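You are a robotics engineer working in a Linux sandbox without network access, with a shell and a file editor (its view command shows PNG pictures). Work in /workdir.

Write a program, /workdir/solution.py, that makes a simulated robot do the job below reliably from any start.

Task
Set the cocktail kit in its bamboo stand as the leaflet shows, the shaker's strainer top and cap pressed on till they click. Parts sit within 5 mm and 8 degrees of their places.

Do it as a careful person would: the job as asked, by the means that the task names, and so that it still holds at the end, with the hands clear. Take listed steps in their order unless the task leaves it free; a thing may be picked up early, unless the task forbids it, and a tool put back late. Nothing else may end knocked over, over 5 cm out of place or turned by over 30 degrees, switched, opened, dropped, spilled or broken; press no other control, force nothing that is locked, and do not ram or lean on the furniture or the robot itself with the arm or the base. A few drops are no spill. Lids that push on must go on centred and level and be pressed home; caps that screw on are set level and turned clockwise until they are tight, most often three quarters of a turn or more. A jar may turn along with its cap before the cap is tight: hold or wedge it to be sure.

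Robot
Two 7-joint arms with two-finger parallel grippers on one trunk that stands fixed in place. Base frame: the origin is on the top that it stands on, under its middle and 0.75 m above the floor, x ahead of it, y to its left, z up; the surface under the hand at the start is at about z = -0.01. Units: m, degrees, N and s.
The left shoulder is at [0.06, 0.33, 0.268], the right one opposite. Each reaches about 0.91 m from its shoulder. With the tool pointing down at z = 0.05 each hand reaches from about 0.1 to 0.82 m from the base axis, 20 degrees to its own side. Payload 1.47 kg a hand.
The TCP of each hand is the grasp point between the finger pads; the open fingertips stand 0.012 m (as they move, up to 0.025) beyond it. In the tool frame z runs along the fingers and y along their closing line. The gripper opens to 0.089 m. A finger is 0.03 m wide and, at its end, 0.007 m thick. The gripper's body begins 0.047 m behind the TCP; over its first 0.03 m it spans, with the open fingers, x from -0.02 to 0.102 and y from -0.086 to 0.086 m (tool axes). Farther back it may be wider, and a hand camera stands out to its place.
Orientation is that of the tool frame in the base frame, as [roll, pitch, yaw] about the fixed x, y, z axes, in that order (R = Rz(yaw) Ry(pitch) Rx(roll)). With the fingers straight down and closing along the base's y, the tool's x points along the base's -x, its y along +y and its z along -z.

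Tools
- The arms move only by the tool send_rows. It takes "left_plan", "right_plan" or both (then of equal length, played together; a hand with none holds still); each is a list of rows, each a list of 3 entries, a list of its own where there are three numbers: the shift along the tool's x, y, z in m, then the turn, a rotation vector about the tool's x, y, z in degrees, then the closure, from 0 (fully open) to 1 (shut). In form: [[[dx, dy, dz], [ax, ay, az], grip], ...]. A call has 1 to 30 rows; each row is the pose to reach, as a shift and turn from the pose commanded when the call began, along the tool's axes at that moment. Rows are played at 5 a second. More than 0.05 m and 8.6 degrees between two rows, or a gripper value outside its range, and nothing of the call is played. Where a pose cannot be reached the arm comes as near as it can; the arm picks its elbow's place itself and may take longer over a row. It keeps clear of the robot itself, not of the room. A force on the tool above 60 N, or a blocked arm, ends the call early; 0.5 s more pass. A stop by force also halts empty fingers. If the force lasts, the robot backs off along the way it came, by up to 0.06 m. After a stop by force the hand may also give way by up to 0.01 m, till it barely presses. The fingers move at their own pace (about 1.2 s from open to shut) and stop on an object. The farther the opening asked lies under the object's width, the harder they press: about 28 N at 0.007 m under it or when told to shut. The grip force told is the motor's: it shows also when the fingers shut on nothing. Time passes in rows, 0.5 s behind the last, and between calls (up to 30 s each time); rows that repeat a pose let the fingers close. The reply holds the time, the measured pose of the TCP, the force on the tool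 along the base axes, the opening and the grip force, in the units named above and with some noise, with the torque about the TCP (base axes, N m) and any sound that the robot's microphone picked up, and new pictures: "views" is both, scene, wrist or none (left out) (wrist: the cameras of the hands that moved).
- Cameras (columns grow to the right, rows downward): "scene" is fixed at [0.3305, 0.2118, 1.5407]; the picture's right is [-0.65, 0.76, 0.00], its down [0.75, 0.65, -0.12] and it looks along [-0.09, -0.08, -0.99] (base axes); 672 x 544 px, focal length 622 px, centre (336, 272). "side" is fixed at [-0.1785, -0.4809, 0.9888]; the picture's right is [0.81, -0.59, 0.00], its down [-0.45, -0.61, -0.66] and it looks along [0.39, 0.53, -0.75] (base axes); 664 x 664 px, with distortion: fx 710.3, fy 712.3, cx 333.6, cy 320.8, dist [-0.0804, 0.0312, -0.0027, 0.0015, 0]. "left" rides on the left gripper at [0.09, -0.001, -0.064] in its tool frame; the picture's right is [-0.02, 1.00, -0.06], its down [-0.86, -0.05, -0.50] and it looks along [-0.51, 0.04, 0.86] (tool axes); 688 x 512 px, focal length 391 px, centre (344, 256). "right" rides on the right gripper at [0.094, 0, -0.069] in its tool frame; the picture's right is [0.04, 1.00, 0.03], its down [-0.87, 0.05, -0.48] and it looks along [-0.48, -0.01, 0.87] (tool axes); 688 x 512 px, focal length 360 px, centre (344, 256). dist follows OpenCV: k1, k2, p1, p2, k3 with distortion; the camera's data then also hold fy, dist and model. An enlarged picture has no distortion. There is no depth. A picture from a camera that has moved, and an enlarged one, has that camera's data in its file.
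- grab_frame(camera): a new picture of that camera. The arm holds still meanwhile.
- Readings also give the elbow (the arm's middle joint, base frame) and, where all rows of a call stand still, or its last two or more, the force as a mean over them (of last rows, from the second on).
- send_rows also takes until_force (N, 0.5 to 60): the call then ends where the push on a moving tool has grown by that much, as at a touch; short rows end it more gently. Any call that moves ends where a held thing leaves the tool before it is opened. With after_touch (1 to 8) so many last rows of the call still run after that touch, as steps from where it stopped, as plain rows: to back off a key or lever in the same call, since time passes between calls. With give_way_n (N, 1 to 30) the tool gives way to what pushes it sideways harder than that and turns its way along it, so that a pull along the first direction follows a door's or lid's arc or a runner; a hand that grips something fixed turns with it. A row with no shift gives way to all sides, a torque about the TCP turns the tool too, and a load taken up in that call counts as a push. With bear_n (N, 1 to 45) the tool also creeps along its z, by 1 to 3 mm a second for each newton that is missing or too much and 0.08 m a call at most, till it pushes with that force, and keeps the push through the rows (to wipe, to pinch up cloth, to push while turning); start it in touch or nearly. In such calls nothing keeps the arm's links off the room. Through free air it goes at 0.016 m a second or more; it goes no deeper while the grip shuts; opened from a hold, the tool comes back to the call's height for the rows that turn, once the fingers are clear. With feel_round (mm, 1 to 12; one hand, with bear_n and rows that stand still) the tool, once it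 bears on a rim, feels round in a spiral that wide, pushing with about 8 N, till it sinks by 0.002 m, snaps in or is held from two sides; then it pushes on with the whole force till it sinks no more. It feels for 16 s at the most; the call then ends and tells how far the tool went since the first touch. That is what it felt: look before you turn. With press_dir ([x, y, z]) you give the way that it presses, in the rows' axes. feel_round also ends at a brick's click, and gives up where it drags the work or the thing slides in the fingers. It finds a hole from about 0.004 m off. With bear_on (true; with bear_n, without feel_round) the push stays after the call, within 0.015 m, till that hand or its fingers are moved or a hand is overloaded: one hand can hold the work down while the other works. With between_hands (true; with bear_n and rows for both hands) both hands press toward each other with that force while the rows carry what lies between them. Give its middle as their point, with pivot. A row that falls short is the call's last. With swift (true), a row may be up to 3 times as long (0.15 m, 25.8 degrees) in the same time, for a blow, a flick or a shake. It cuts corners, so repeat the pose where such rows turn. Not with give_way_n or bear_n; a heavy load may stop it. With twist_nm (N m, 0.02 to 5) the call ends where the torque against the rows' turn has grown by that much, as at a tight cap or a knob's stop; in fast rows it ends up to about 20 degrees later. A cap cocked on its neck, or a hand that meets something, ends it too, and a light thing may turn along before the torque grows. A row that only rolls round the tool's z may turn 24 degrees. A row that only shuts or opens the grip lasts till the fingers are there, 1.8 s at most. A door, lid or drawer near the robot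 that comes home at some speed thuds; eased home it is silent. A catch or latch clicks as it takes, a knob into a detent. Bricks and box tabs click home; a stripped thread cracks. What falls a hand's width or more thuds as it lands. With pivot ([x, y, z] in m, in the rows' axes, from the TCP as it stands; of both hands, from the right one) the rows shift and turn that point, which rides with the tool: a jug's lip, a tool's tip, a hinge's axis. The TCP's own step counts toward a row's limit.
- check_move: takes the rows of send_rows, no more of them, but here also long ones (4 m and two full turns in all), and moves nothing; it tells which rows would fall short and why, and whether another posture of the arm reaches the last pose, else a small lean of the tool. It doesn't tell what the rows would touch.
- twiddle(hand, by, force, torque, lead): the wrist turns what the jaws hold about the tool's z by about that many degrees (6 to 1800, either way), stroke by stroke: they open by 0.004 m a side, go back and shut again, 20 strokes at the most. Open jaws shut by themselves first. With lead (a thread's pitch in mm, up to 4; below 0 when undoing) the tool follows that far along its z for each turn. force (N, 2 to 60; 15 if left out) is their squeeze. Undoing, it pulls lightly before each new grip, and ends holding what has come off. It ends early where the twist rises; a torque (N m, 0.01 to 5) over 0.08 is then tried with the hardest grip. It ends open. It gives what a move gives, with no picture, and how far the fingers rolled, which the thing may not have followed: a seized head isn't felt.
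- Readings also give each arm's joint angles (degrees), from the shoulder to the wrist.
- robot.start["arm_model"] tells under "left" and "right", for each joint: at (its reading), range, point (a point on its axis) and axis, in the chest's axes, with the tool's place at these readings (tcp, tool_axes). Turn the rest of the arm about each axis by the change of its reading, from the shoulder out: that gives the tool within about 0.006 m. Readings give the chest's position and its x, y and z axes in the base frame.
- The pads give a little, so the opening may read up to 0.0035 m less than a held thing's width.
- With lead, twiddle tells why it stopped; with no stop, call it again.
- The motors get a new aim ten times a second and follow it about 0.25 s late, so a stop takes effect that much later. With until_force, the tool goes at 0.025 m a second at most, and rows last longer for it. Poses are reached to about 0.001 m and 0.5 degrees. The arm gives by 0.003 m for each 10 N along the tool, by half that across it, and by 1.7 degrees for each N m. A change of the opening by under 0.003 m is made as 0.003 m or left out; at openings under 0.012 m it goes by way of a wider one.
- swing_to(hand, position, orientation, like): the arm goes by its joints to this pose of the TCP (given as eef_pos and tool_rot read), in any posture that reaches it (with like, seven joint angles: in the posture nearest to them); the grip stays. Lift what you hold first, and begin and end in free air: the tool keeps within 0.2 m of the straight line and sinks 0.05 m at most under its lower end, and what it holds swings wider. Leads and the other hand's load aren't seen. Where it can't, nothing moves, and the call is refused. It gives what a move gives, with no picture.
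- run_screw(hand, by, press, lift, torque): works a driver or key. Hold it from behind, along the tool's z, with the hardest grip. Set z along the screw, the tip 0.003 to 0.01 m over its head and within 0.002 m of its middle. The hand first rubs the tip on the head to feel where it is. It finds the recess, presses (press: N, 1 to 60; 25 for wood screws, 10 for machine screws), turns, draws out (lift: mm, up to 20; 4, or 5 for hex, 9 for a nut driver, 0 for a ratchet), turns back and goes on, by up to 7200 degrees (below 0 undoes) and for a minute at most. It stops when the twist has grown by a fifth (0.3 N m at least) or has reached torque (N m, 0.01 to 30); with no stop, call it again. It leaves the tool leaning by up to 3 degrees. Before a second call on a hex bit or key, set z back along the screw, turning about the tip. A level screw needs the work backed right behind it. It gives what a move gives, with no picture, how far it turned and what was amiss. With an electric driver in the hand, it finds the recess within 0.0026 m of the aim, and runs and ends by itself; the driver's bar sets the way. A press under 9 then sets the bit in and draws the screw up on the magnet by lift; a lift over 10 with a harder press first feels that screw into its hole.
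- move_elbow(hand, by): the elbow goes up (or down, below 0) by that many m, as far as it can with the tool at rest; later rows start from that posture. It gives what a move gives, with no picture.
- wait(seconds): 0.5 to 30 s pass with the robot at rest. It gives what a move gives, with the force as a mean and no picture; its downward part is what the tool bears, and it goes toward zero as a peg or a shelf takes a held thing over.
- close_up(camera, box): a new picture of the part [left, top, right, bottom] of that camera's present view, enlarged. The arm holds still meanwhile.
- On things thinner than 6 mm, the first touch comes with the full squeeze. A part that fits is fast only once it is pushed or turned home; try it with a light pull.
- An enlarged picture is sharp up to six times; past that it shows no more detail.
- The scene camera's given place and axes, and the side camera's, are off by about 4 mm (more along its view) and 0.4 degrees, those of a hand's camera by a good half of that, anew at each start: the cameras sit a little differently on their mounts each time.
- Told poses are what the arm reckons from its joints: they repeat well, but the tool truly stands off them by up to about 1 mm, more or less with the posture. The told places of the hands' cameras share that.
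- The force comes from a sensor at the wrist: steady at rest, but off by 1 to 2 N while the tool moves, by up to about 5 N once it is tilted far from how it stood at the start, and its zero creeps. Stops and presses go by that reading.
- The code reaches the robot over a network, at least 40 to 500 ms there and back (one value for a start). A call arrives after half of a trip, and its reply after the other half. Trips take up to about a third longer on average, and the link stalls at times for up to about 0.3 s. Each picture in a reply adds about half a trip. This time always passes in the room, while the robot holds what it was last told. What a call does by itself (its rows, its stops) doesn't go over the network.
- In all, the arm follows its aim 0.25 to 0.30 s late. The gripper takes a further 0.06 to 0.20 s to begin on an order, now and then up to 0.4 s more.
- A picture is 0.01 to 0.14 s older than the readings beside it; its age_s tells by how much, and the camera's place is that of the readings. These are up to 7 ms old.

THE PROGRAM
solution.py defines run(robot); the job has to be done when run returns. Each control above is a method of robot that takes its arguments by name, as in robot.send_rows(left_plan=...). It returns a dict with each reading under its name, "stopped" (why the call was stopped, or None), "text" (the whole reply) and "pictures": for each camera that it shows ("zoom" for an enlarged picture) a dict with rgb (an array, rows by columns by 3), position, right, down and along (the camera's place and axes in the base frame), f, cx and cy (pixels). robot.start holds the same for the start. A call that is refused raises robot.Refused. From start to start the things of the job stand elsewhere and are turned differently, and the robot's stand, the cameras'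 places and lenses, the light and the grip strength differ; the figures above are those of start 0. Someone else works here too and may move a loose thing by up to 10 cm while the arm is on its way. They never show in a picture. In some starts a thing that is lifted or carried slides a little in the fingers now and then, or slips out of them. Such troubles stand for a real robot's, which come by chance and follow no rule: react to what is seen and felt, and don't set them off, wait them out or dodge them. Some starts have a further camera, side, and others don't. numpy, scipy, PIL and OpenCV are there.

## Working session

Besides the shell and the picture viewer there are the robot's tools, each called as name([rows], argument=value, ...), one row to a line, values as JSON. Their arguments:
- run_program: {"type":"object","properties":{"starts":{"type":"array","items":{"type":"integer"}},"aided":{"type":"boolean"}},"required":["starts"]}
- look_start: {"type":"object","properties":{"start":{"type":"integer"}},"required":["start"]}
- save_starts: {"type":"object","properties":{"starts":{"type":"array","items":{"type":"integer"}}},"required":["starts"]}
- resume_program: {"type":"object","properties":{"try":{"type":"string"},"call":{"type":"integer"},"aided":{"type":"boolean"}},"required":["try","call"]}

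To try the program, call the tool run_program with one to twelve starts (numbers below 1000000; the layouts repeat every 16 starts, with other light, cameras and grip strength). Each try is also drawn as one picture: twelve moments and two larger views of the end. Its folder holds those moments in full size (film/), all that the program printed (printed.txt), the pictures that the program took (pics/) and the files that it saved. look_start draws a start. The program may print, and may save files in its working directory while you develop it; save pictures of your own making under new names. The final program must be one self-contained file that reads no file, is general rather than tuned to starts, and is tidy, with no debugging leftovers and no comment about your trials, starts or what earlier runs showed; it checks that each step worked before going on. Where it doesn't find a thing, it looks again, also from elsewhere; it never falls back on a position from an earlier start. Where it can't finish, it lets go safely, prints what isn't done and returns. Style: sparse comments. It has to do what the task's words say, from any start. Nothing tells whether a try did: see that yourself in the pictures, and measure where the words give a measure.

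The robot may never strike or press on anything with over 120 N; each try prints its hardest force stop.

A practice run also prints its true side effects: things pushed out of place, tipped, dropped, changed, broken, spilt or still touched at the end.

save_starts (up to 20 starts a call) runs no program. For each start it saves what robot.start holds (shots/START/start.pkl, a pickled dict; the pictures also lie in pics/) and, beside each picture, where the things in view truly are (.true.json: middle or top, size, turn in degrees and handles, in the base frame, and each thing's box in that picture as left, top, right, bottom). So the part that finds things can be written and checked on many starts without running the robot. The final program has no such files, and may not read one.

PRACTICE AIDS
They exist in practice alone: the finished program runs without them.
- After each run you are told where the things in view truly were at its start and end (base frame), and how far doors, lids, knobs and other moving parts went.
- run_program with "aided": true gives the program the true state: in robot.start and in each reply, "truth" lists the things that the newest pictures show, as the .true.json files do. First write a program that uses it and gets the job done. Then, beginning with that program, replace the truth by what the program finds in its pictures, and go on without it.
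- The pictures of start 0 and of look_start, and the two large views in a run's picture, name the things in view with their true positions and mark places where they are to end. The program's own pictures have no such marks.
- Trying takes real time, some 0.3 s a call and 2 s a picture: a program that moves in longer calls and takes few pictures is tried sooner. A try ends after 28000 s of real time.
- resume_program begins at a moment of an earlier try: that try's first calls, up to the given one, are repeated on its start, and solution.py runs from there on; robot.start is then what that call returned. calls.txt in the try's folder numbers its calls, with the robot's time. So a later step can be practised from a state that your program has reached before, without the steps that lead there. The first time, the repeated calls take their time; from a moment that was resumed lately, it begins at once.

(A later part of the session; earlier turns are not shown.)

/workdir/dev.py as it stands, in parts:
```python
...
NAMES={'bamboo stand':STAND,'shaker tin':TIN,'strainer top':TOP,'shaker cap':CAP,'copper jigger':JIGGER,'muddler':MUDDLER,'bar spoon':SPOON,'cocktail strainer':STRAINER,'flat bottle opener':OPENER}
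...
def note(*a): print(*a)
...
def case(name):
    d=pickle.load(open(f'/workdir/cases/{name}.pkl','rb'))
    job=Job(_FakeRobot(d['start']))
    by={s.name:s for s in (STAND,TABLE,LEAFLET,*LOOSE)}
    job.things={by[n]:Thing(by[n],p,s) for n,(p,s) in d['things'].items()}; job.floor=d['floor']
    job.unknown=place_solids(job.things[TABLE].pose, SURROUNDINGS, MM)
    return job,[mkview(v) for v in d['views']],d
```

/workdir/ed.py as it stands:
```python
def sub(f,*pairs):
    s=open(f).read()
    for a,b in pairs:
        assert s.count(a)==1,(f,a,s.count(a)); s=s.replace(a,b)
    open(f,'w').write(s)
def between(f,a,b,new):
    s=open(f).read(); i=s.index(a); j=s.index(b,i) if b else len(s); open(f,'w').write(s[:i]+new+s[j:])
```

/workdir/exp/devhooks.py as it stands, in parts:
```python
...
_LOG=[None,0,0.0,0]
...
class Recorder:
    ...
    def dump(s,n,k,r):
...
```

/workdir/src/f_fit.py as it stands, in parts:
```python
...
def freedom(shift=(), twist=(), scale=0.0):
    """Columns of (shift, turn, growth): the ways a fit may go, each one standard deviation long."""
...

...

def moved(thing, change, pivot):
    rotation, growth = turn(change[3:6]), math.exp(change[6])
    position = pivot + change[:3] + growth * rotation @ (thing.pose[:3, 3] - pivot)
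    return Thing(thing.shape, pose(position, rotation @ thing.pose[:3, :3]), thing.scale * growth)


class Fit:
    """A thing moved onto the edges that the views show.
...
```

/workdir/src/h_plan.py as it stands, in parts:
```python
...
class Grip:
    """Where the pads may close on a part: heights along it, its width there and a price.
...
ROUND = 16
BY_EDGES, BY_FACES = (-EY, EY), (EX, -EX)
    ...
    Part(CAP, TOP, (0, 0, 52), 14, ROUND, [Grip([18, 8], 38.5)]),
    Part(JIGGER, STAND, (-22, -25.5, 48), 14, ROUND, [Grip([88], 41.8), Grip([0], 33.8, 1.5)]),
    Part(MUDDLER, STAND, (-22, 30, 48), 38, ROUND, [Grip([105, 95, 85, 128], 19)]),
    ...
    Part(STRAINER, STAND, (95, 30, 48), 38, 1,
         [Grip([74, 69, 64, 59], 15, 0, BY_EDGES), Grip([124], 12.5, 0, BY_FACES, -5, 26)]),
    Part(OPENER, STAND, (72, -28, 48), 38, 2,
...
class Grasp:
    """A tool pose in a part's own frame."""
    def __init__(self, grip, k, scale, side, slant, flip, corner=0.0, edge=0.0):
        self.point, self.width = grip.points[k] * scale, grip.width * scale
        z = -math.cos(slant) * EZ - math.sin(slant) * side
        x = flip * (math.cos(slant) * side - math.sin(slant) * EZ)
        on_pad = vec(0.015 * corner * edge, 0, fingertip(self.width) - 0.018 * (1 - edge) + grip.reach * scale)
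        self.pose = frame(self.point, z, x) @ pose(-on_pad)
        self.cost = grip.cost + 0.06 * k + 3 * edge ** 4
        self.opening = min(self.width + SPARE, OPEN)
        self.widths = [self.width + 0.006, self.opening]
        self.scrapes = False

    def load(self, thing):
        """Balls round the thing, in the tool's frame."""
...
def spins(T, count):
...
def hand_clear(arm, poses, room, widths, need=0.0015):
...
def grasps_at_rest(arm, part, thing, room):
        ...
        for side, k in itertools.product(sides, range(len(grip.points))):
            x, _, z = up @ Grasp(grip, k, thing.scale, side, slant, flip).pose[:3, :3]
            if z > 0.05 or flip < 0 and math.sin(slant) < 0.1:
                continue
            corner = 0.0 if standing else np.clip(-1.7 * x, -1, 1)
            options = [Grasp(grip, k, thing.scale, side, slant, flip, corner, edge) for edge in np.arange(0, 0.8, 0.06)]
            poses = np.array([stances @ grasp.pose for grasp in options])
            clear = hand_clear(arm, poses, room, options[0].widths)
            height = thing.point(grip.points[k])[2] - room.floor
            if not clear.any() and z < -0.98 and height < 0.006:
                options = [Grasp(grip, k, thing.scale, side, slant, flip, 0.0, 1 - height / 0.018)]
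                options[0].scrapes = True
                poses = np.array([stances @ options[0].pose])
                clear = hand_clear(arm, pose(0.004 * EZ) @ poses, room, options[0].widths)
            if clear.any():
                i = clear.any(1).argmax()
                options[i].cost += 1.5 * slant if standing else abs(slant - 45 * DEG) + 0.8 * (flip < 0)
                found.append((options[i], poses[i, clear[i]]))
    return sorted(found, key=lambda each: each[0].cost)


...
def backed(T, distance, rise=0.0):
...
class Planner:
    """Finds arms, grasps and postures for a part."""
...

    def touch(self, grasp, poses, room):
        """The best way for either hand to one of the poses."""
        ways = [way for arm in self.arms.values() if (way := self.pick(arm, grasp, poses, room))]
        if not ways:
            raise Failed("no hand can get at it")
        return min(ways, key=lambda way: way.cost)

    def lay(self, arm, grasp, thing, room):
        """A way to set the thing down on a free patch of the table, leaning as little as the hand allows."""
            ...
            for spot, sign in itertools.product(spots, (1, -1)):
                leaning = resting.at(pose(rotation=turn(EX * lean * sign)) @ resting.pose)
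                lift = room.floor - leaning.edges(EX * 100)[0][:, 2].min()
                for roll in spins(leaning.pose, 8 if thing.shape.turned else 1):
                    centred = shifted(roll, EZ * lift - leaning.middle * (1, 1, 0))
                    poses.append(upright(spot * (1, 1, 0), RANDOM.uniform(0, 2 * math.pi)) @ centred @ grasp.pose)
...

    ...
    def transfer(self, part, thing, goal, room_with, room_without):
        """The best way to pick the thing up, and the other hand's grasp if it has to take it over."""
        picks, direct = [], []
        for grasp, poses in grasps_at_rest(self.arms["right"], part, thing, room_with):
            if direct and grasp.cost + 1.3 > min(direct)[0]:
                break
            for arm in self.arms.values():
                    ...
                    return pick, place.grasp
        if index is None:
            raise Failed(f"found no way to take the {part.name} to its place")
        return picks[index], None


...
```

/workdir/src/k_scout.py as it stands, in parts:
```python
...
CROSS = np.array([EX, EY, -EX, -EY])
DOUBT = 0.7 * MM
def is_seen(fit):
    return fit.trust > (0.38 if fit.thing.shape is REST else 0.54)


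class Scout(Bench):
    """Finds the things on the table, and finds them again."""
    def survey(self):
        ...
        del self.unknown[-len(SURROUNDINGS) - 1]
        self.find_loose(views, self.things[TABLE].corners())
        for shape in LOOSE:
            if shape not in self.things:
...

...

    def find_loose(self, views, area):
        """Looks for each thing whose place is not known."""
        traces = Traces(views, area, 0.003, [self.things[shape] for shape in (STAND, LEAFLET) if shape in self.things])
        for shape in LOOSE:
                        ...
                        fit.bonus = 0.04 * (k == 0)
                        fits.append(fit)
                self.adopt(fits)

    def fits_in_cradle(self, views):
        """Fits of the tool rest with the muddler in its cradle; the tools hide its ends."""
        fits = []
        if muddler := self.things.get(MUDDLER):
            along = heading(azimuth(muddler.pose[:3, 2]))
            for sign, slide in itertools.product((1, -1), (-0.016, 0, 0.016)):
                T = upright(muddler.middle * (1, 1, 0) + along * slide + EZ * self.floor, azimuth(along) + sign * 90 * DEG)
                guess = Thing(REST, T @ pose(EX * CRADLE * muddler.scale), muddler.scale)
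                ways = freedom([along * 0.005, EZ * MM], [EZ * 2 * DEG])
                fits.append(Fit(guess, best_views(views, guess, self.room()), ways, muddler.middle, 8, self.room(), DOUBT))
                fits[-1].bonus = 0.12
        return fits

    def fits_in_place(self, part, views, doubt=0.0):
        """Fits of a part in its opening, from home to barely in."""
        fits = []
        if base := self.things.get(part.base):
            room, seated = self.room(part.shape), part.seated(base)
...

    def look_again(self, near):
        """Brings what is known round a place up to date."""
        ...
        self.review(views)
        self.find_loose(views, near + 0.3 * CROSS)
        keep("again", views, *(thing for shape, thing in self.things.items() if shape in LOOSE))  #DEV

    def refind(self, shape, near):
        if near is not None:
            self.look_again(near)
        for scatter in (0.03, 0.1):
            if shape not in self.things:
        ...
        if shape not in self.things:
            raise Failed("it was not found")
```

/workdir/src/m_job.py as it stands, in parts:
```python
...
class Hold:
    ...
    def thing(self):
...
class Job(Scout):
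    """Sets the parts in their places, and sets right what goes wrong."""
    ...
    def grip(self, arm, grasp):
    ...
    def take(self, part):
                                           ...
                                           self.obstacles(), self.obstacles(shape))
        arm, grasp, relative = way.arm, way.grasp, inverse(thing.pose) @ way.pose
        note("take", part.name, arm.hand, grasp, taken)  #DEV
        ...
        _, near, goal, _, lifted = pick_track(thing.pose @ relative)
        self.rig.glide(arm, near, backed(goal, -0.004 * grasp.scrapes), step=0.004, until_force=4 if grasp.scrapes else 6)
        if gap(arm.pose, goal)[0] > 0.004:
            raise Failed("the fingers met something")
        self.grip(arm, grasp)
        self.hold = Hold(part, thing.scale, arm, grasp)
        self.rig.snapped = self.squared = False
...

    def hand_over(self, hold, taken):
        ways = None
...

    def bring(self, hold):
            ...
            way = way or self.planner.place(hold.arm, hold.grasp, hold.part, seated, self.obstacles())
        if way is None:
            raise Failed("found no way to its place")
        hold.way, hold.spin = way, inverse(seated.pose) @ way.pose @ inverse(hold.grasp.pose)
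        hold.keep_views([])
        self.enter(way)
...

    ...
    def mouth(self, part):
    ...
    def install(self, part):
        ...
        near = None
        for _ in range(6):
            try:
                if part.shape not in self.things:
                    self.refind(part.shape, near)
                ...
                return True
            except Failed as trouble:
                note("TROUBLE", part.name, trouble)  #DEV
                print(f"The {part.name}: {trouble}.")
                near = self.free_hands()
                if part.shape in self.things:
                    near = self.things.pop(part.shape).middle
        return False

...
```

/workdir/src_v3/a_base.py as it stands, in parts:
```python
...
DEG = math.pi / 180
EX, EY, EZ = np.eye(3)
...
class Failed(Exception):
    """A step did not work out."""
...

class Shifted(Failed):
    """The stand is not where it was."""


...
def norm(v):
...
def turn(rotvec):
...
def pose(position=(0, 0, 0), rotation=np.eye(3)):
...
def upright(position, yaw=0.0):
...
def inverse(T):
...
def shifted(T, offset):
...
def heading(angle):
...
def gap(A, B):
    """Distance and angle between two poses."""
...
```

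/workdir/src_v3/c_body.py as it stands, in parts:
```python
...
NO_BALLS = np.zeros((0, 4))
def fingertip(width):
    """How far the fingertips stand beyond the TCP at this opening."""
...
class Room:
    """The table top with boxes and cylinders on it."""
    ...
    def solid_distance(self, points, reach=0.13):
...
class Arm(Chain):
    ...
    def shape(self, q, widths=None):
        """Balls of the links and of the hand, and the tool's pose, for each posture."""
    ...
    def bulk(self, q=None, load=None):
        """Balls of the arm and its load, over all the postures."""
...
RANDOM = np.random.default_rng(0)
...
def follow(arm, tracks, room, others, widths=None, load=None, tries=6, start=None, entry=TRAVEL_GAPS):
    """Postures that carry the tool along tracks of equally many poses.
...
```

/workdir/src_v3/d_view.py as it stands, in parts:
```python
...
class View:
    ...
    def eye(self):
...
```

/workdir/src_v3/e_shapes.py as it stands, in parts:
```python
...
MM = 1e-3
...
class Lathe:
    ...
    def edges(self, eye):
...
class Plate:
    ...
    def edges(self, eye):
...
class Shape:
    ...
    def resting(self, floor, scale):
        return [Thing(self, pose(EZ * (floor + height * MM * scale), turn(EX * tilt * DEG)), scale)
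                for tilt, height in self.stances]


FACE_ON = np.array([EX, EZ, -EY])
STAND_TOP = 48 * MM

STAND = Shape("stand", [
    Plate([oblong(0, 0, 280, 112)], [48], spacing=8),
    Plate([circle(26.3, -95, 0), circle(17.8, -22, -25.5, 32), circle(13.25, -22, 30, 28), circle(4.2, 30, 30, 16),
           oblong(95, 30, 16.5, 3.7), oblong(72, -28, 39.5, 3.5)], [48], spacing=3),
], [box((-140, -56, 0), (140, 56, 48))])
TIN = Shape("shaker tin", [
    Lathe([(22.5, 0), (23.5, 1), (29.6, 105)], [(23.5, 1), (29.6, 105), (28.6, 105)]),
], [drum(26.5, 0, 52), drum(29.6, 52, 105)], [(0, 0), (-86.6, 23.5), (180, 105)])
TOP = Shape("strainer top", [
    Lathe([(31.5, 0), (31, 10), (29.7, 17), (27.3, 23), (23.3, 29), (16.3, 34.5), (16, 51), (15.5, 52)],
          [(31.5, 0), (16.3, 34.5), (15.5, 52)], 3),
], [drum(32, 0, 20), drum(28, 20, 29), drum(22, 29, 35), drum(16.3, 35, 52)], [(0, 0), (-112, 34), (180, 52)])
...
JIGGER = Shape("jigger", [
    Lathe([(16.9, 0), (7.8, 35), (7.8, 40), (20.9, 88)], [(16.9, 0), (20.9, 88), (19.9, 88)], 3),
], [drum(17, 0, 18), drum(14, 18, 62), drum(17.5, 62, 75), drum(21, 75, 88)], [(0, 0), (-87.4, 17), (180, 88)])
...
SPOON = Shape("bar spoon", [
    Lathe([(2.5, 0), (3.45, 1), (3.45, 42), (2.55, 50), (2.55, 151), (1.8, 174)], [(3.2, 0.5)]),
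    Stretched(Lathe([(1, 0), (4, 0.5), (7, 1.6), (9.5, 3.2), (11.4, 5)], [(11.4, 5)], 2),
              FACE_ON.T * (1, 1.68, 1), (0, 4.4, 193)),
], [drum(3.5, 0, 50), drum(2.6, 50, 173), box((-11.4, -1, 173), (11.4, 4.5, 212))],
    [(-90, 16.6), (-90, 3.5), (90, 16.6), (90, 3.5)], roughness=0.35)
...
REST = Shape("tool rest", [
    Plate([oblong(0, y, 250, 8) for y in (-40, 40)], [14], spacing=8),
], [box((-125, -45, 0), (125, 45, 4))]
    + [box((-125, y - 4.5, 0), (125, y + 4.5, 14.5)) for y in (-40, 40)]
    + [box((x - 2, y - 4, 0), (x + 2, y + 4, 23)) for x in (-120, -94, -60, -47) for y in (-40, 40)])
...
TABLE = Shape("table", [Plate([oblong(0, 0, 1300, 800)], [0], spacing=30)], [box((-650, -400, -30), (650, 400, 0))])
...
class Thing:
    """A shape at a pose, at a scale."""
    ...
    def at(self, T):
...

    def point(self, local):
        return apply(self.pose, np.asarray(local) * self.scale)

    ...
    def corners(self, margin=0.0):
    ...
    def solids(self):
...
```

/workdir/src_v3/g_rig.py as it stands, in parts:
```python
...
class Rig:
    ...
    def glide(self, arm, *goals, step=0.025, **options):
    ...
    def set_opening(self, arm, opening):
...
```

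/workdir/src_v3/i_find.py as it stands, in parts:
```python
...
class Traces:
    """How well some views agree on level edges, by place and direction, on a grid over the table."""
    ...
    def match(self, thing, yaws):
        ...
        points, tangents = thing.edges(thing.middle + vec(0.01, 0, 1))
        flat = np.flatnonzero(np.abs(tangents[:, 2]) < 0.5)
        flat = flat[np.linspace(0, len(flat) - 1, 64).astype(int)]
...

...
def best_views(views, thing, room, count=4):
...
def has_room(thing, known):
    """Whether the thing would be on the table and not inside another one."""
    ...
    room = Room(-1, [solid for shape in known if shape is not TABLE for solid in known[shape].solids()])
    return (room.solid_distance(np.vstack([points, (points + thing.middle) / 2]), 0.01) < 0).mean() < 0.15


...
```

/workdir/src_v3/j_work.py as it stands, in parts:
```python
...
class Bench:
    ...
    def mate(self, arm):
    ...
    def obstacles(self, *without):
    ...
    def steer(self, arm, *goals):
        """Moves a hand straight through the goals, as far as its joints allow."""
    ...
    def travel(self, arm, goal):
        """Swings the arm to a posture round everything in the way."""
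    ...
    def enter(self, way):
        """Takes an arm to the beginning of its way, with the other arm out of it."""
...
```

```bash
cd /workdir && cat > /tmp/e7.py <<'EOF'
from ed import *
sub('src/k_scout.py',
('''    return fit.trust > (0.38 if fit.thing.shape is REST else 0.54)''','''    return fit.trust > {REST: 0.36, TIN: 0.46, SPOON: 0.53}.get(fit.thing.shape, 0.5)'''),
('''    def find_loose(self, views, area):
        """Looks for each thing whose place is not known."""
''','''    def find_loose(self, views, area, fallen=None):
        """Looks for each thing whose place is not known; the fallen one may lie at any angle."""
'''),
('''                        fits.append(fit)
                self.adopt(fits)
''','''                        fits.append(fit)
                self.adopt(fits + (self.fits_anyhow(shape, views, area) if shape is fallen else []))

    def fits_anyhow(self, shape, views, area):
        """Fits of a part that leans on something, or lies on the stand or across the rest."""
        scale, room = self.things[STAND].scale, self.room(REST)
        traces = Traces(views, area, 0.004, [self.things[each] for each in set(self.things) - {TABLE, STAND, REST}])
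        guesses = [guess for level in (0, 0.01, STAND_TOP * scale) for thing in shape.leaning(self.floor + level, scale)
                   for guess in traces.guesses(thing)[:4]]
        tried, fits = [], []
        for _, guess in sorted(guesses, key=lambda guess: -guess[0]):
            if len(tried) < 24 and sum(norm(guess.middle - spot) < 0.03 for spot in tried) < 8 and has_room(guess, self.things):
                tried.append(guess.middle)
                seeing = best_views(views, guess, room)
                for reach in (0.005, 0.002):
                    fit = Fit(guess, seeing, anyhow(guess, reach), room=room, doubt=DOUBT)
                    guess, fit.bonus = fit.thing, -0.05
                fits += [fit] * has_room(guess, self.things)
        return fits
'''),
('''    def look_again(self, near):''','''    def look_again(self, near, fallen=None):'''),
('''near + 0.3 * CROSS)''','''near + 0.3 * CROSS, fallen)'''),
('''            self.look_again(near)
''','''            self.look_again(near, shape)
'''),
('''                self.find_loose(views, self.things[TABLE].corners())
        if shape not''','''                self.find_loose(views, self.things[TABLE].corners(), shape)
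        if shape not'''))
sub('src/i_find.py',('''    return (room.solid_distance(np.vstack([points, (points + thing.middle) / 2]), 0.01) < 0).mean() < 0.15''',
'''    return bool((room.solid_distance(np.vstack([points, (points + thing.middle) / 2]), 0.01) < 0).mean() < 0.15)'''),
('''        flat = np.flatnonzero(np.abs(tangents[:, 2]) < 0.5)''','''        flat = np.flatnonzero(np.abs(tangents[:, 2]) < 0.7)'''))
sub('src/f_fit.py',('''def moved(''','''def anyhow(thing, reach):
    x, y, z = thing.pose[:3, :3].T * 2 * reach / thing.shape.length
    return freedom(np.eye(3) * reach, [x, y] + [4 * z] * (not thing.shape.turned))


def moved('''))
sub('src/e_shapes.py',('''                for tilt, height in self.stances]
''','''                for tilt, height in self.stances]

    def leaning(self, floor, scale):
        """The shape at every tilt at which it may lie propped up, its lowest point on the floor."""
        limit = 90 if self.length < 0.12 else 36
        tilts = np.linspace(-90 - limit, -90 + limit, 2 * round(limit * max(self.length, 0.05)) + 1)
        return [Thing(self, pose(rotation=turn(EX * tilt * DEG)), scale).set_on(floor)
                for tilt in (tilts if self.turned else (*tilts, *-tilts))]
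'''),
('''    def point(self, local):''','''    def set_on(self, floor):
        return self.at(shifted(self.pose, EZ * (floor - self.edges(EX * 100)[0][:, 2].min())))

    def point(self, local):'''))
sub('src/h_plan.py',('''                leaning = resting.at(pose(rotation=turn(EX * lean * sign)) @ resting.pose)
                lift = room.floor - leaning.edges(EX * 100)[0][:, 2].min()
''','''                leaning = resting.at(pose(rotation=turn(EX * lean * sign)) @ resting.pose).set_on(room.floor)
'''),('EZ * lift - leaning.middle * (1, 1, 0)','-leaning.middle * (1, 1, 0)'))
EOF
./py /tmp/e7.py
cat > /tmp/a.py <<'EOF'
from dev import *
import dev
for n,sh in (('015_start104_106',TOP),('015_start107_271',JIGGER)):
    job,views,d=case(n)
    ad=job.adopt
    def adopt(fits):
        for f in sorted(fits,key=lambda f:-f.trust)[:10]: print('   ',f.thing.shape.name,round(f.score,2),round(f.trust,2),f.bonus,f.thing.middle,f.thing.pose[:3,2])
        ad(fits)
    job.adopt=adopt
    t=time.time(); job.find_loose(views,d['area'],sh); print(time.time()-t)
EOF
./py /tmp/a.py
```

```text
    strainer top 0.77 0.7 -0.05 [0.1221 0.0903 0.0163] [ 0.0019 -0.004   1.    ]
    strainer top 0.77 0.7 -0.05 [0.1221 0.0903 0.0163] [ 0.0019 -0.004   1.    ]
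    strainer top 0.77 0.7 -0.05 [0.1221 0.0903 0.0163] [ 0.002  -0.0039  1.    ]
    strainer top 0.77 0.7 -0.05 [0.1221 0.0903 0.0163] [ 0.002  -0.0041  1.    ]
    strainer top 0.77 0.69 0.04 [0.1221 0.0903 0.0164] [0. 0. 1.]
    strainer top 0.37 0.31 -0.05 [0.1294 0.0836 0.0084] [ 0.6456 -0.6627 -0.3794]
    strainer top 0.37 0.31 -0.05 [0.1291 0.0834 0.0084] [ 0.6329 -0.6745 -0.3802]
    strainer top 0.35 0.27 0.0 [0.0096 0.2984 0.0169] [ 0.0506  0.9258 -0.3746]
    strainer top 0.31 0.26 -0.05 [0.1249 0.2852 0.008 ] [ 0.8047 -0.2368 -0.5445]
    strainer top 0.3 0.24 0.0 [0.1234 0.0869 0.0143] [ 0.5844 -0.7198 -0.3746]
found ['strainer top 0.77/0.69+0.04 [122.  90.  16.] [0. 1.]', 'strainer top 0.77/0.70+-0.05 [122.  90.  16.] [0. 1.]']
7.180483341217041
    jigger 0.86 0.82 -0.05 [0.4182 0.0784 0.039 ] [ 0.7937  0.0838 -0.6025]
    jigger 0.86 0.82 -0.05 [0.4182 0.0784 0.039 ] [ 0.7937  0.0838 -0.6025]
    jigger 0.86 0.82 -0.05 [0.4183 0.0784 0.039 ] [ 0.7926  0.0826 -0.6041]
    jigger 0.85 0.8 -0.05 [0.4183 0.0784 0.039 ] [ 0.7927  0.0827 -0.6039]
    jigger 0.84 0.79 -0.05 [0.4182 0.0785 0.039 ] [ 0.7987  0.0848 -0.5957]
    jigger 0.55 0.51 -0.05 [0.417  0.0822 0.0372] [-0.8105 -0.0943  0.5781]
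    jigger 0.55 0.51 -0.05 [0.4171 0.0822 0.0372] [-0.8111 -0.094   0.5773]
    jigger 0.55 0.51 -0.05 [0.4171 0.0822 0.0372] [-0.8113 -0.0944  0.5769]
    jigger 0.33 0.28 0.0 [0.4135 0.0755 0.0147] [0.973  0.2263 0.0454]
    jigger 0.33 0.26 -0.05 [0.4265 0.0771 0.0567] [-0.9757  0.0416  0.215 ]
found ['jigger 0.86/0.82+-0.05 [418.  78.  39.] [-0.8 -0.6]', 'jigger 0.86/0.82+-0.05 [418.  78.  39.] [-0.8 -0.6]']
8.986036777496338
```

```bash
cd /workdir && cat > /tmp/e8.py <<'EOF'
from ed import *
sub('src/a_base.py',('''class Shifted(Failed):''','''class Missing(Failed):
    """A part is nowhere to be seen."""


class Shifted(Failed):'''))
sub('src/k_scout.py',('raise Failed("it was not found")','raise Missing("it was not found")'))
sub('src/h_plan.py',
('[Grip([88], 41.8), Grip([0], 33.8, 1.5)]','[Grip([88], 41.8), Grip([37.5], 25, 1), Grip([0], 33.8, 1.5)]'),
('''[Grip([74, 69, 64, 59], 15, 0, BY_EDGES), Grip([124], 12.5, 0, BY_FACES, -5, 26)]''',
 '''[Grip([74, 69, 64, 59], 15, 0, BY_EDGES), Grip([124], 12.5, 0, BY_FACES, -5, 26),
          Grip([124], 69, 3.5, BY_EDGES, -6)]'''),
('''            height = thing.point(grip.points[k])[2] - room.floor
            if not clear.any() and z < -0.98 and height < 0.006:
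                options = [Grasp(grip, k, thing.scale, side, slant, flip, 0.0, 1 - height / 0.018)]
                options[0].scrapes = True
                poses = np.array([stances @ options[0].pose])
                clear = hand_clear(arm, pose(0.004 * EZ) @ poses, room, options[0].widths)
''','''            if not clear.any() and z < -0.98 and not standing:
                options = [Grasp(grip, k, thing.scale, side, slant, flip, 0.0, 1.0)]
                poses = np.array([stances @ options[0].pose @ pose(-0.002 * EZ)])
                clear = hand_clear(arm, poses, room, options[0].widths)
'''),
('''        self.scrapes = False
''','''        self.scrapes = edge == 1
'''),
('''        """The best way to pick the thing up, and the other hand's grasp if it has to take it over."""
''','''        """The best way to pick the thing up, and the other hand's grasp if it has to take it over.

        Where no grasp leads to its place, gives one with which it can be laid down anew; where there is none, None.
        """
'''),
('''        if index is None:
            raise Failed(f"found no way to take the {part.name} to its place")
        return picks[index], None
''','''        if index is None:
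            return min(picks, key=lambda way: way.cost + way.grasp.cost + 6 * way.grasp.pose[2, 2], default=None), None
        return picks[index], None
'''),
('''    def touch(self, grasp, poses, room):''','''    def touch(self, grasp, poses, room):'''))
sub('src/m_job.py',
('''        arm, grasp, relative = way.arm''','''        if way is None:
            self.drag(thing)
            raise Failed("there was no room to grip it")
        arm, grasp, relative = way.arm'''),
('''        self.rig.glide(arm, near, backed(goal, -0.004 * grasp.scrapes), step=0.004, until_force=4 if grasp.scrapes else 6)
        if gap(arm.pose, goal)[0] > 0.004:
            raise Failed("the fingers met something")
        self.grip(arm, grasp)
''','''        self.rig.glide(arm, near, goal, step=0.004, until_force=6)
        if gap(arm.pose, goal)[0] > 0.004:
            raise Failed("the fingers met something")
        if grasp.scrapes:
            self.rig.glide(arm, backed(goal, -0.009), step=MM, until_force=4)
            grasp.pose = inverse(thing.pose) @ arm.pose
        self.grip(arm, grasp)
'''),
('''    def hand_over(self''','''    def drag(self, thing):
        """Draws a part out into the open, with the fingertips on its back."""
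        room, outline = self.obstacles(thing.shape), thing.edges(thing.middle + EZ)[0]
        pull = max((heading(a) for a in RANDOM.uniform(0, 2 * math.pi, 24)),
                   key=lambda d: sum(room.solid_distance(outline + d * far).min() for far in (0.01, 0.03, 0.06)))
        plumb = thing.middle + EZ * np.arange(0, 0.1, MM)[:, None]
        back = plumb[np.argmax(Room(-1, thing.solids()).solid_distance(plumb) > 0.004)]
        grasps = [Grasp(Grip([0], 4, reach=18), 0, 1, EX, slant * DEG, 1) for slant in (0, 30)]
        way = self.planner.touch(grasps[0], np.vstack([spins(pose(back), ROUND) @ grasp.pose for grasp in grasps]), room)
        arm = way.arm
        self.rig.set_opening(arm, way.grasp.width)
        self.enter(way)
        self.rig.glide(arm, backed(way.pose, 0.04), backed(way.pose, 0.01))
        self.rig.glide(arm, way.pose, backed(way.pose, 0, -0.015), step=0.0015, until_force=3)
        self.rig.glide(arm, shifted(arm.aim, 0.04 * pull), step=0.003, bear_n=4, press_dir=(-arm.aim[2, :3]).tolist())
        self.steer(arm, backed(arm.aim, 0.08))

    def hand_over(self'''),
('''        for _ in range(6):
            try:
                if part.shape not in''','''        for _ in range(9):
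            try:
                if part.shape not in'''),
('''            except Failed as trouble:
                note("TROUBLE", part.name, trouble)  #DEV
                print(f"The {part.name}: {trouble}.")
''','''            except Failed as trouble:
                note("TROUBLE", part.name, trouble)  #DEV
                print(f"The {part.name}: {trouble}.")
                if isinstance(trouble, Missing):
                    break
'''))
EOF
./py /tmp/e8.py
cat > exp/e7.py <<'EOF'
def _truth(job,shape):
    tr=job.rig.robot.truth; n=[k for k in NAMES if NAMES[k] is shape][0]
    return (np.round(np.array(tr[n]['centre'])*1e3),tr[n]['yaw'],tr[n]['tilt']) if n in tr else None
_fl=Scout.find_loose
def find_loose(self,views,area,fallen=None):
    if fallen is not None:
        V=[{k:(cv2.imencode('.png',v)[1] if k=='rgb' else v) for k,v in w.__dict__.items() if k not in('cache','free','edgels')} for w in views]
        st=dict(self.rig.robot.start); st['pictures']={c:dict(p,rgb=np.zeros((*p['rgb'].shape[:2],0))) for c,p in st['pictures'].items()}
        pickle.dump(dict(views=V,area=area,floor=self.floor,things={s.name:(t.pose,t.scale) for s,t in self.things.items()},truth=dict(self.rig.robot.truth),start=st,fallen=fallen.name),open('case_%03d.pkl'%_LOG[1],'wb'))
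    _fl(self,views,area,fallen)
    if fallen is not None: note('TRUTH',fallen.name,_truth(self,fallen))
Scout.find_loose=find_loose
_bring=Job.bring; _dropped=set(); DROP=globals().get('DROP')
def bring(self,hold):
    if hold.part in _dropped or (DROP and hold.part.shape not in DROP): return _bring(self,hold)
    _dropped.add(hold.part); arm=hold.arm
    goal=self.mouth(hold.part); here=hold.thing.middle; f=_rng.uniform(0,0.85)
    top=max(goal[2]+0.03-hold.thing.corners()[:,2].min(),0) if f>0.3 else 0
    T=shifted(arm.aim,(goal-here)*(f,f,0)+EZ*(top+0.02)); T[:3,:3]=turn(_rng.normal(size=3)*0.3)@T[:3,:3]
    ways=follow(arm,[[T]],self.obstacles(),self.mate(arm).bulk())
    if ways: self.travel(arm,ways[0][2][0])
    note('DROP',hold.part.name,f,bool(ways),hold.thing.middle*1e3)
    arm.load=NO_BALLS; self.rig.set_opening(arm,arm.width+0.02)
    raise Failed('dropped on purpose')
Job.bring=bring
_run=run
def run(robot):
    global _rng
    _rng=np.random.default_rng(int(abs(robot.start['left_eef_pos'][0]*1e4)+robot.start['pictures']['scene']['rgb'].sum()%1000))
    try: _run(Recorder(robot))
    except Exception: note(traceback.format_exc()); raise
EOF
python3 - <<'EOF'
import re
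s=open('/workdir/dev.py').read()
s=s.replace("""    d=pickle.load(open(f'/workdir/cases/{name}.pkl','rb'))
""","""    d=pickle.load(open(name if name.endswith('.pkl') else f'/workdir/cases/{name}.pkl','rb'))
    for v in d['views']:
        if v['rgb'].ndim<3: v['rgb']=cv2.imdecode(v['rgb'],1)
""")
open('/workdir/dev.py','w').write(s)
EOF
python3 build.py dev exp/e7.py; cat exp/t9.py; time ./py exp/t9.py 16 17 2>&1 | tail -20
```

```text
2387 lines
from dev import *
import dev
def layout(n):
    start=pickle.load(open(f'shots/{n}/start.pkl','rb')); truth={}
    for k in (n,n+16):
        for f in glob.glob(f'shots/{k}/pics/*.true.json'):
            d=json.load(open(f))
            for t in (d if isinstance(d,list) else d['things']): truth.setdefault(t['name'],t)
    return start,truth
def gd(g,s):
    c=apply(inverse(g.pose),g.point)
    return 'h%d w%d a%d%s pad(%d,%d)'%(g.point[2]*1e3/s+.5,g.width*1e3,between(g.pose[:3,2],-EZ)/DEG+.5,'+' if g.pose[2,0]<=1e-6 else '-',c[0]*1e3,(fingertip(g.width)-c[2])*1e3)
if __name__=='__main__':
  N=[]; dev.note=lambda *a:N.append('%s %.1f'%a)
  for n in map(int,sys.argv[1:]):
    start,truth=layout(n)
    arms={h:Arm(start,h) for h in HANDS}
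    for a in arms.values(): a.q=PARKS[0]
    things={NAMES[k]:true_thing(truth,k) for k in truth if k in NAMES}
    floor=things[STAND].pose[2,3]
    room=lambda *w:Room(floor,[s for k,t in things.items() if k not in w for s in t.solids()])
    print('layout',n); P=Planner(arms); line_=''
    for p in PARTS:
        goal=p.seated(things[p.base]); t=time.time(); N.clear()
        try:
            w,tk=P.transfer(p,things[p.shape],goal,room(),room(p.shape))
            if float(N[0].split()[1])>2.9: print('  %-18s %.1fs'%(p.name,time.time()-t),N,w.arm.hand,gd(w.grasp,goal.scale),'-> '+gd(tk,goal.scale) if tk else '')
        except Failed as e: print('  FAILED',e,time.time()-t)
        things[p.shape]=goal
layout 16
  cocktail strainer  1.2s ['direct 3.2'] right h69 w14 a45+ pad(-9,7) 
layout 17
  bar spoon          4.2s ['direct 3.1'] right h118 w5 a30+ pad(-9,6) 
  cocktail strainer  2.8s ['direct 3.6'] right h69 w15 a45+ pad(-9,7) 
  bottle opener      2.8s ['direct 3.6'] right h100 w38 a30+ pad(-7,9) 
real	0m29.268s
user	0m28.560s
sys	0m0.361s
```

```bash
cd /workdir && cat > /tmp/e9.py <<'EOF'
from ed import *
sub('src/m_job.py',
('''            grasp.pose = inverse(thing.pose) @ arm.pose
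        self.grip(arm, grasp)
''','''            self.rig.glide(arm, backed(arm.aim, max(fingertip(grasp.width) - fingertip(grasp.opening) - MM, 0)))
            grasp.pose = inverse(thing.pose) @ arm.pose
        self.grip(arm, grasp)
'''))
sub('exp/t9.py',("P=Planner(arms);","P=Planner(arms); P.table=Thing(TABLE,upright((0.3,0,0),math.pi/2),1);"))
EOF
./py /tmp/e9.py; python3 build.py dev exp/e7.py
```

```text
2388 lines
```

run_program(starts=[200,201,202,203], aided=true)

```text
start 200: the program ran to its end; ended at 1865 s after 988 calls; force stops 0; side effects: none; picture: runs/017_start200/film.png
truly, at the start (base frame, m): bamboo stand middle [0.139, -0.142, 0.015], turned -175.0 degrees; shaker tin middle [0.395, -0.211, 0.042], turned -178.0 degrees; copper jigger middle [0.255, 0.047, 0.034], turned 173.0 degrees; muddler middle [0.366, -0.345, 0.014], turned -73.0 degrees; bar spoon middle [0.392, -0.389, 0.008], turned -73.0 degrees; cocktail strainer middle [0.397, -0.454, 0.011], turned -82.0 degrees; flat bottle opener middle [0.443, -0.536, 0.007], turned -87.0 degrees; strainer top middle [0.108, 0.088, 0.017], turned 159.0 degrees; shaker cap middle [0.25, 0.264, 0.004], turned -47.0 degrees; leaflet middle [0.51, 0.12, 0.135], turned -85.0 degrees; tool rest middle [0.405, -0.436, 0.003], turned -73.0 degrees
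truly, at the end (base frame, m): bamboo stand middle [0.139, -0.142, 0.015], turned -175.0 degrees; shaker tin middle [0.228, -0.134, 0.059], turned 17.0 degrees; copper jigger middle [0.157, -0.116, 0.066], turned 43.0 degrees; muddler middle [0.163, -0.169, 0.087], turned -179.0 degrees; bar spoon middle [0.113, -0.17, 0.101], turned -175.0 degrees; cocktail strainer middle [0.052, -0.185, 0.076], turned 5.0 degrees; flat bottle opener middle [0.069, -0.122, 0.082], turned 4.0 degrees; strainer top middle [0.228, -0.134, 0.125], turned 152.0 degrees; shaker cap middle [0.228, -0.134, 0.148], turned -14.0 degrees
The shaker tin: dropped on purpose.
The strainer top: dropped on purpose.
The strainer top: found no way to its place.
The strainer top: the left arm came in another posture.
The shaker cap: dropped on purpose.
The shaker cap: found no way to its place.
The shaker cap: found no way to its place.
The shaker cap: the left arm came in another posture.
The jigger: dropped on purpose.
The muddler: dropped on purpose.
The muddler: found no way to its place.
The bar spoon: dropped on purpose.
The bar spoon: found no way to its place.
The cocktail strainer: dropped on purpose.
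The cocktail strainer: there was no room to grip it.
The bottle opener: dropped on purpose.
The bottle opener: found no way to its place.
The kit is set.

start 201: the program ran to its end; ended at 1622 s after 823 calls; force stops 0; side effects: none; picture: runs/017_start201/film.png
truly, at the start (base frame, m): bamboo stand middle [0.255, -0.062, 0.02], turned 23.0 degrees; shaker tin middle [0.306, 0.364, 0.047], turned -83.0 degrees; copper jigger middle [0.507, 0.268, 0.039], turned -133.0 degrees; muddler middle [0.354, -0.218, 0.019], turned -84.0 degrees; bar spoon middle [0.369, -0.273, 0.012], turned -75.0 degrees; cocktail strainer middle [0.378, -0.325, 0.016], turned -84.0 degrees; flat bottle opener middle [0.38, -0.417, 0.011], turned -79.0 degrees; strainer top middle [0.267, 0.081, 0.022], turned -104.0 degrees; shaker cap middle [0.09, 0.229, 0.008], turned -134.0 degrees; tool rest middle [0.376, -0.318, 0.007], turned -84.0 degrees; leaflet middle [0.634, 0.233, 0.124], turned -93.0 degrees
truly, at the end (base frame, m): bamboo stand middle [0.255, -0.062, 0.02], turned 23.0 degrees; shaker tin middle [0.171, -0.1, 0.065], turned -144.0 degrees; copper jigger middle [0.246, -0.094, 0.072], turned -74.0 degrees; muddler middle [0.224, -0.044, 0.094], turned 145.0 degrees; bar spoon middle [0.272, -0.027, 0.109], turned 23.0 degrees; cocktail strainer middle [0.332, -0.005, 0.083], turned 25.0 degrees; flat bottle opener middle [0.329, -0.058, 0.089], turned 23.0 degrees; strainer top middle [0.171, -0.1, 0.133], turned 175.0 degrees; shaker cap middle [0.171, -0.1, 0.157], turned 72.0 degrees
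The shaker tin: dropped on purpose.
The strainer top: dropped on purpose.
The shaker cap: dropped on purpose.
The jigger: dropped on purpose.
The muddler: dropped on purpose.
The bar spoon: dropped on purpose.
The bar spoon: the fingers did not close on it.
The bar spoon: no hand can get at it.
The bar spoon: no hand can get at it.
The bar spoon: no hand can get at it.
The bar spoon: no hand can get at it.
The bar spoon: no hand can get at it.
The bar spoon: no hand can get at it.
The bar spoon: no hand can get at it.
The cocktail strainer: dropped on purpose.
The bottle opener: dropped on purpose.
The bar spoon: there was no room to grip it.
The kit is set.

start 202: the program ran to its end; ended at 1420 s after 765 calls; force stops 0; side effects: none; picture: runs/017_start202/film.png
truly, at the start (base frame, m): bamboo stand middle [0.332, 0.056, 0.015], turned 13.0 degrees; shaker tin middle [0.274, 0.397, 0.043], turned -85.0 degrees; copper jigger middle [0.389, 0.354, 0.035], turned 102.0 degrees; muddler middle [0.262, -0.084, 0.014], turned -109.0 degrees; bar spoon middle [0.258, -0.138, 0.007], turned -109.0 degrees; cocktail strainer middle [0.235, -0.194, 0.011], turned -111.0 degrees; flat bottle opener middle [0.216, -0.285, 0.006], turned -120.0 degrees; strainer top middle [0.207, 0.249, 0.017], turned 165.0 degrees; shaker cap middle [0.163, 0.143, 0.003], turned 115.0 degrees; leaflet middle [0.531, 0.441, 0.128], turned -79.0 degrees; tool rest middle [0.24, -0.186, 0.002], turned -109.0 degrees
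truly, at the end (base frame, m): bamboo stand middle [0.332, 0.057, 0.015], turned 13.0 degrees; shaker tin middle [0.24, 0.034, 0.061], turned 116.0 degrees; copper jigger middle [0.318, 0.026, 0.069], turned 136.0 degrees; muddler middle [0.304, 0.08, 0.091], turned 175.0 degrees; bar spoon middle [0.353, 0.096, 0.106], turned -167.0 degrees; cocktail strainer middle [0.415, 0.115, 0.08], turned -167.0 degrees; flat bottle opener middle [0.408, 0.046, 0.086], turned 13.0 degrees; strainer top middle [0.24, 0.034, 0.131], turned 137.0 degrees; shaker cap middle [0.24, 0.034, 0.155], turned -48.0 degrees
The shaker tin: dropped on purpose.
The strainer top: dropped on purpose.
The shaker cap: dropped on purpose.
The jigger: dropped on purpose.
The muddler: dropped on purpose.
The bar spoon: dropped on purpose.
The bar spoon: it slipped out of the fingers.
The bar spoon: it slipped out of the fingers.
The bar spoon: it slipped out of the fingers.
The bar spoon: it is not seen in its place.
The cocktail strainer: dropped on purpose.
The bottle opener: dropped on purpose.
The kit is set.

start 203: the program ran to its end; ended at 1590 s after 916 calls; force stops 0; side effects: none; picture: runs/017_start203/film.png
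truly, at the start (base frame, m): bamboo stand middle [0.336, 0.034, 0.02], turned 96.0 degrees; shaker tin middle [0.289, 0.289, 0.049], turned 99.0 degrees; copper jigger middle [0.094, 0.182, 0.041], turned -65.0 degrees; muddler middle [0.22, -0.193, 0.019], turned -86.0 degrees; bar spoon middle [0.237, -0.246, 0.012], turned -86.0 degrees; cocktail strainer middle [0.239, -0.328, 0.016], turned -96.0 degrees; flat bottle opener middle [0.254, -0.409, 0.011], turned -72.0 degrees; strainer top middle [0.12, 0.018, 0.022], turned -101.0 degrees; shaker cap middle [0.28, 0.367, 0.007], turned -123.0 degrees; leaflet middle [0.582, 0.274, 0.132], turned -87.0 degrees; tool rest middle [0.241, -0.3, 0.007], turned -86.0 degrees
truly, at the end (base frame, m): bamboo stand middle [0.336, 0.034, 0.02], turned 96.0 degrees; shaker tin middle [0.346, -0.064, 0.068], turned 145.0 degrees; copper jigger middle [-0.026, 0.086, 0.015], turned -108.0 degrees; muddler middle [0.307, 0.007, 0.099], turned 172.0 degrees; bar spoon middle [0.301, 0.062, 0.115], turned 96.0 degrees; cocktail strainer middle [0.289, 0.129, 0.088], turned -84.0 degrees; flat bottle opener middle [0.358, 0.111, 0.094], turned 95.0 degrees; strainer top middle [0.346, -0.064, 0.141], turned -119.0 degrees; shaker cap middle [0.346, -0.064, 0.166], turned -101.0 degrees
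The shaker tin: dropped on purpose.
The strainer top: dropped on purpose.
The strainer top: found no way to its place.
The shaker cap: dropped on purpose.
The shaker cap: it slipped out of the fingers.
The jigger: dropped on purpose.
The jigger: there was no room to grip it.
The jigger: it was not found.
The muddler: dropped on purpose.
The bar spoon: dropped on purpose.
The bar spoon: found no way to its place.
The bar spoon: it slipped out of the fingers.
The cocktail strainer: dropped on purpose.
The cocktail strainer: it slipped out of the fingers.
The bottle opener: dropped on purpose.
The jigger: it was not found.
Not done: jigger
```

```bash
cd /workdir; cat > dr.sh <<'EOF'
#!/bin/bash
grep -E "DROP|TRUTH|TROUBLE|\] take|\] found|width|handover" runs/$1/notes.txt | grep -v purpose | awk -v a=${2:-60} -v b=${3:-9999} '{n=substr($1,2)+0; if(n>=a&&n<=b) print}' | sed -E "s/^\[([0-9]+) [0-9]+\]/\1/; s/'[a-z ]+ 0\./ ./g; s/[]['\"]//g; s/ +/ /g; s/\. / /g; s/\b0\././g; s/(shaker|cocktail|bottle|bar) //" | cut -c1-120 | awk '/width/{printf " w%s/%s",$3*1000,$4*1000; next} /TRUTH/{$1="";$3=""; printf " |%s",$0; next} {printf "\n%s",$0}'; echo
EOF
chmod +x dr.sh; ./dr.sh 017_start200; ./dr.sh 017_start202 380
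```

```text
79 found .88/.83+.00 449 -261 18 -1 .1, .88/.83+-.05 449 -261 18 -1 .1 | TRUTH  (array( 449., -261., 17.), -148.0, 86)
79 take tin right h99 w55.9 a45+ pad(0,17) None w55/55.86
106 take strainer top right h43 w30.8 a15+ pad(0,7) None w30.8/30.76
117 DROP strainer top .612 True 167.23 -65.99 195.53
139 found .82/.77+.00 167 30 16 -.9 -.4, .83/.77+-.05 167 30 16 -.9 -.4 | TRUTH  top (array(167., 31., 15.), -44.0, 112)
139 take strainer top left h8 w59.4 a120+ pad(0,18) None w61.6/59.45
148 TROUBLE strainer top found no way to its place
174 found .81/.75+.00 330 246 15 -.9 -.4, .81/.75+-.05 330 246 15 -.9 -.4 | TRUTH  top (array(330., 246., 15.), -11.0, 112)
174 take strainer top right h8 w59.4 a75+ pad(0,18) None w61.2/59.45
208 TROUBLE strainer top the left arm came in another posture
228 found .90/.85+.04 228 -134 126 -0 1., .91/.86+.00 228 -134 126 -0 1. | TRUTH  top (array( 228., -134., 126.), 152.0, 0)
239 take cap left h17 w36.3 a30+ pad(0,10) None w35.9/36.33
248 DROP cap .1521 True 248.52 198.41 122.82
268 found .84/.73+.00 325 139 5 0 -1., .84/.73+-.05 325 140 5 0 -1. | TRUTH  (array(248., 198., 123.), -62.0, 20)
268 take cap right h8 w36.3 a120+ pad(0,7) None w36.7/36.33
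277 TROUBLE cap found no way to its place
306 found .85/.73+.00 308 -268 4 0 -1., .71/.65+.04 308 -268 6 0 1. | TRUTH  (array( 308., -268., 4.), 90.0, 180)
306 take cap right h8 w36.3 a120+ pad(0,5) None w36.7/36.33
315 TROUBLE cap found no way to its place
344 found .83/.79+-.05 344 -235 10 -1 -.1, .83/.79+-.05 344 -235 10 -1 -.1 | TRUTH  (array( 344., -235., 10.), -69.0, 97)
344 take cap left h17 w36.3 a75+ pad(-2,13) None w36.7/36.33
378 TROUBLE cap the left arm came in another posture
397 found .86/.79+.04 228 -134 149 -0 1., .86/.79+.00 228 -134 149 -0 1. | TRUTH  (array( 228., -134., 149.), -14.0, 0)
408 take jigger left h83 w39.4 a0+ pad(0,18) None w38.6/39.44
416 DROP jigger .8105 False 255.18 45.96 133.26
437 found .88/.84+.00 189 95 10 -1 ., .89/.85+-.05 189 95 10 -1 . | TRUTH  (array(189., 96., 10.), -131.0, 87)
437 handover 3.409
437 take jigger right h0 w31.9 a60+ pad(-4,11) h83 w39.4 a0+ pad(0,18) w31.6/31.89 w38.6/39.44
478 take muddler right h121 w17.9 a30+ pad(-11,3) None w17.5/17.93
489 DROP muddler .3635 True 298.78 -277.73 120.8 
510 found .82/.77+.04 330 -252 5 -1 ., .84/.81+.00 330 -252 5 -1 . | TRUTH  (array( 331., -251., 5.), -65.0, 89)
510 take muddler right h99 w17.9 a60+ pad(-6,9) None w17.9/17.93
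519 TROUBLE muddler found no way to its place
545 found .82/.78+.00 236 -616 4 -1 ., .82/.78+-.05 236 -616 4 -1 . | TRUTH  (array( 237., -616., 5.), -74.0, 89)
545 take muddler right h121 w17.9 a30+ pad(-7,9) None w17.5/17.93
573 take spoon right h111 w4.9 a30+ pad(-9,6) None w5.1/4.907
585 DROP spoon .6914 True 198.63 -236.12 126.99
608 found .82/.77+-.05 200 -236 -3 .9 0 , .82/.77+-.05 200 -236 -3 .9 0  | TRUTH  (array( 200., -235., -4.), -80.0, 90)
608 take spoon left h137 w4.9 a90+ pad(0,0) None w5.1/4.907
621 TROUBLE spoon found no way to its place
649 found .76/.69+.04 265 75 -3 -1 ., .78/.70+.00 265 75 -5 -1 . | TRUTH  (array(266., 75., -4.), -162.0, 90)
649 take spoon left h137 w4.9 a30+ pad(-11,3) None w5.5/4.907 w4.7/5.19
693 handover 4.284
693 take strainer right h65 w14.2 a60+ pad(-9,3) h117 w11.8 a15- pad(0,-6) w14/14.15 w10.5/11.8
715 DROP strainer .2083 False 433.07 -125.17 318.9 
736 found .92/.88+.04 294 -172 7 -1 ., .92/.88+-.05 294 -172 -3 1 -. | TRUTH  (array( 294., -173., -3.), 168.0, 90)
743 TROUBLE strainer there was no room to grip it
765 found .92/.88+.04 326 -195 7 -1 ., .92/.88+.00 326 -195 7 -1 . | TRUTH  (array( 326., -195., -3.), 168.0, 90)
765 handover 3.289
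765 take strainer right h60 w14.2 a60+ pad(-7,7) h117 w11.8 a15- pad(0,-6) w14/14.15 w10.9/11.8
827 handover 1.952
827 take opener right h85 w35.9 a75+ pad(-3,7) h142 w2.4 a0+ pad(0,17) w35.5/35.86 w2.3/2.359
853 DROP opener .2233 True 360.88 -147.84 266.38
874 found .92/.88+.04 299 -190 -6 -1 ., .92/.88+.00 299 -190 -7 -1 . | TRUTH  (array( 299., -190., -7.), 157.0, 90)
874 take opener left h140 w35.9 a90+ pad(0,0) None w35.9/35.86
885 TROUBLE opener found no way to its place
912 found .93/.90+.04 292 171 -6 -1 ., .93/.90+.00 292 171 -6 -1 . | TRUTH  (array(292., 171., -7.), -64.0, 90)
912 handover 5.207
912 take opener right h94 w35.9 a90+ pad(0,0) h142 w2.4 a0+ pad(0,17) w35.5/35.86 w2.3/2.359
 w18.9/18.98
405 take spoon right h126 w5.2 a60+ pad(-6,8) None w5.6/5.193
416 DROP spoon .6349 False 257.05 -138.87 106.81
438 found .72/.64+.04 257 -139 6 -1 ., .72/.63+.00 258 -139 7 1 . | TRUTH  (array( 257., -139., 7.), -109.0, 90)
438 take spoon right h110 w5.2 a45+ pad(-8,8) None w5.6/5.193
448 TROUBLE spoon it slipped out of the fingers
471 found .71/.62+.00 665 -78 -6 1 ., .72/.66+-.05 665 -79 -6 1 -. | TRUTH  (array(665., -79., -6.), 38.0, 90)
471 handover 6.576
471 take spoon right h94 w5.2 a90+ pad(0,0) h145 w5.2 a30+ pad(0,17) w6/5.193
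484 TROUBLE spoon it slipped out of the fingers
505 found .78/.73+.00 476 -111 -7 -1 ., .78/.73+.00 477 -111 -5 1 . | TRUTH  (array( 476., -111., -6.), 110.0, 90)
505 handover 5.814
505 take spoon right h94 w5.2 a90+ pad(0,0) h145 w5.2 a30+ pad(0,17) w5.6/5.193
518 TROUBLE spoon it slipped out of the fingers
538 found .74/.70+.00 425 -66 -5 1 ., .74/.70+.00 425 -66 -7 -1 . | TRUTH  (array(424., -66., -6.), 91.0, 90)
538 handover 5.876
538 take spoon right h94 w5.2 a90+ pad(0,0) h145 w5.2 a30+ pad(0,17) w5.6/5.193 w5.6/5.193 w5.2/5.493
593 TROUBLE spoon it is not seen in its place
612 found .73/.64+.04 353 97 106 -0 1., .69/.62+.00 353 97 107 -0 1. | TRUTH  (array(353., 96., 106.), -167.0, 3)
612 take strainer right h69 w15.0 a45- pad(9,7) None w14.8/14.98
621 DROP strainer .4696 False 235.61 -195.84 111.64
642 found .93/.89+-.05 266 -199 5 1 -.2, .93/.89+-.05 268 -200 15 -1 -.2 | TRUTH  (array( 267., -199., 15.), -117.0, 103)
642 handover 1.855
642 take strainer right h69 w15.0 a60+ pad(-4,12) h124 w12.5 a0+ pad(0,-7) w14.8/14.98 w11.2/12.48
683 take opener right h148 w38.0 a45+ pad(-5,11) None w38/37.95
694 DROP opener .5846 False 215.54 -286.06 106.47
717 found .94/.90+.04 215 -289 6 -1 ., .93/.90+-.05 215 -289 6 -1 . | TRUTH  (array( 215., -289., 6.), -115.0, 90)
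717 take opener right h148 w38.0 a45+ pad(-5,11) None w38/37.95
```

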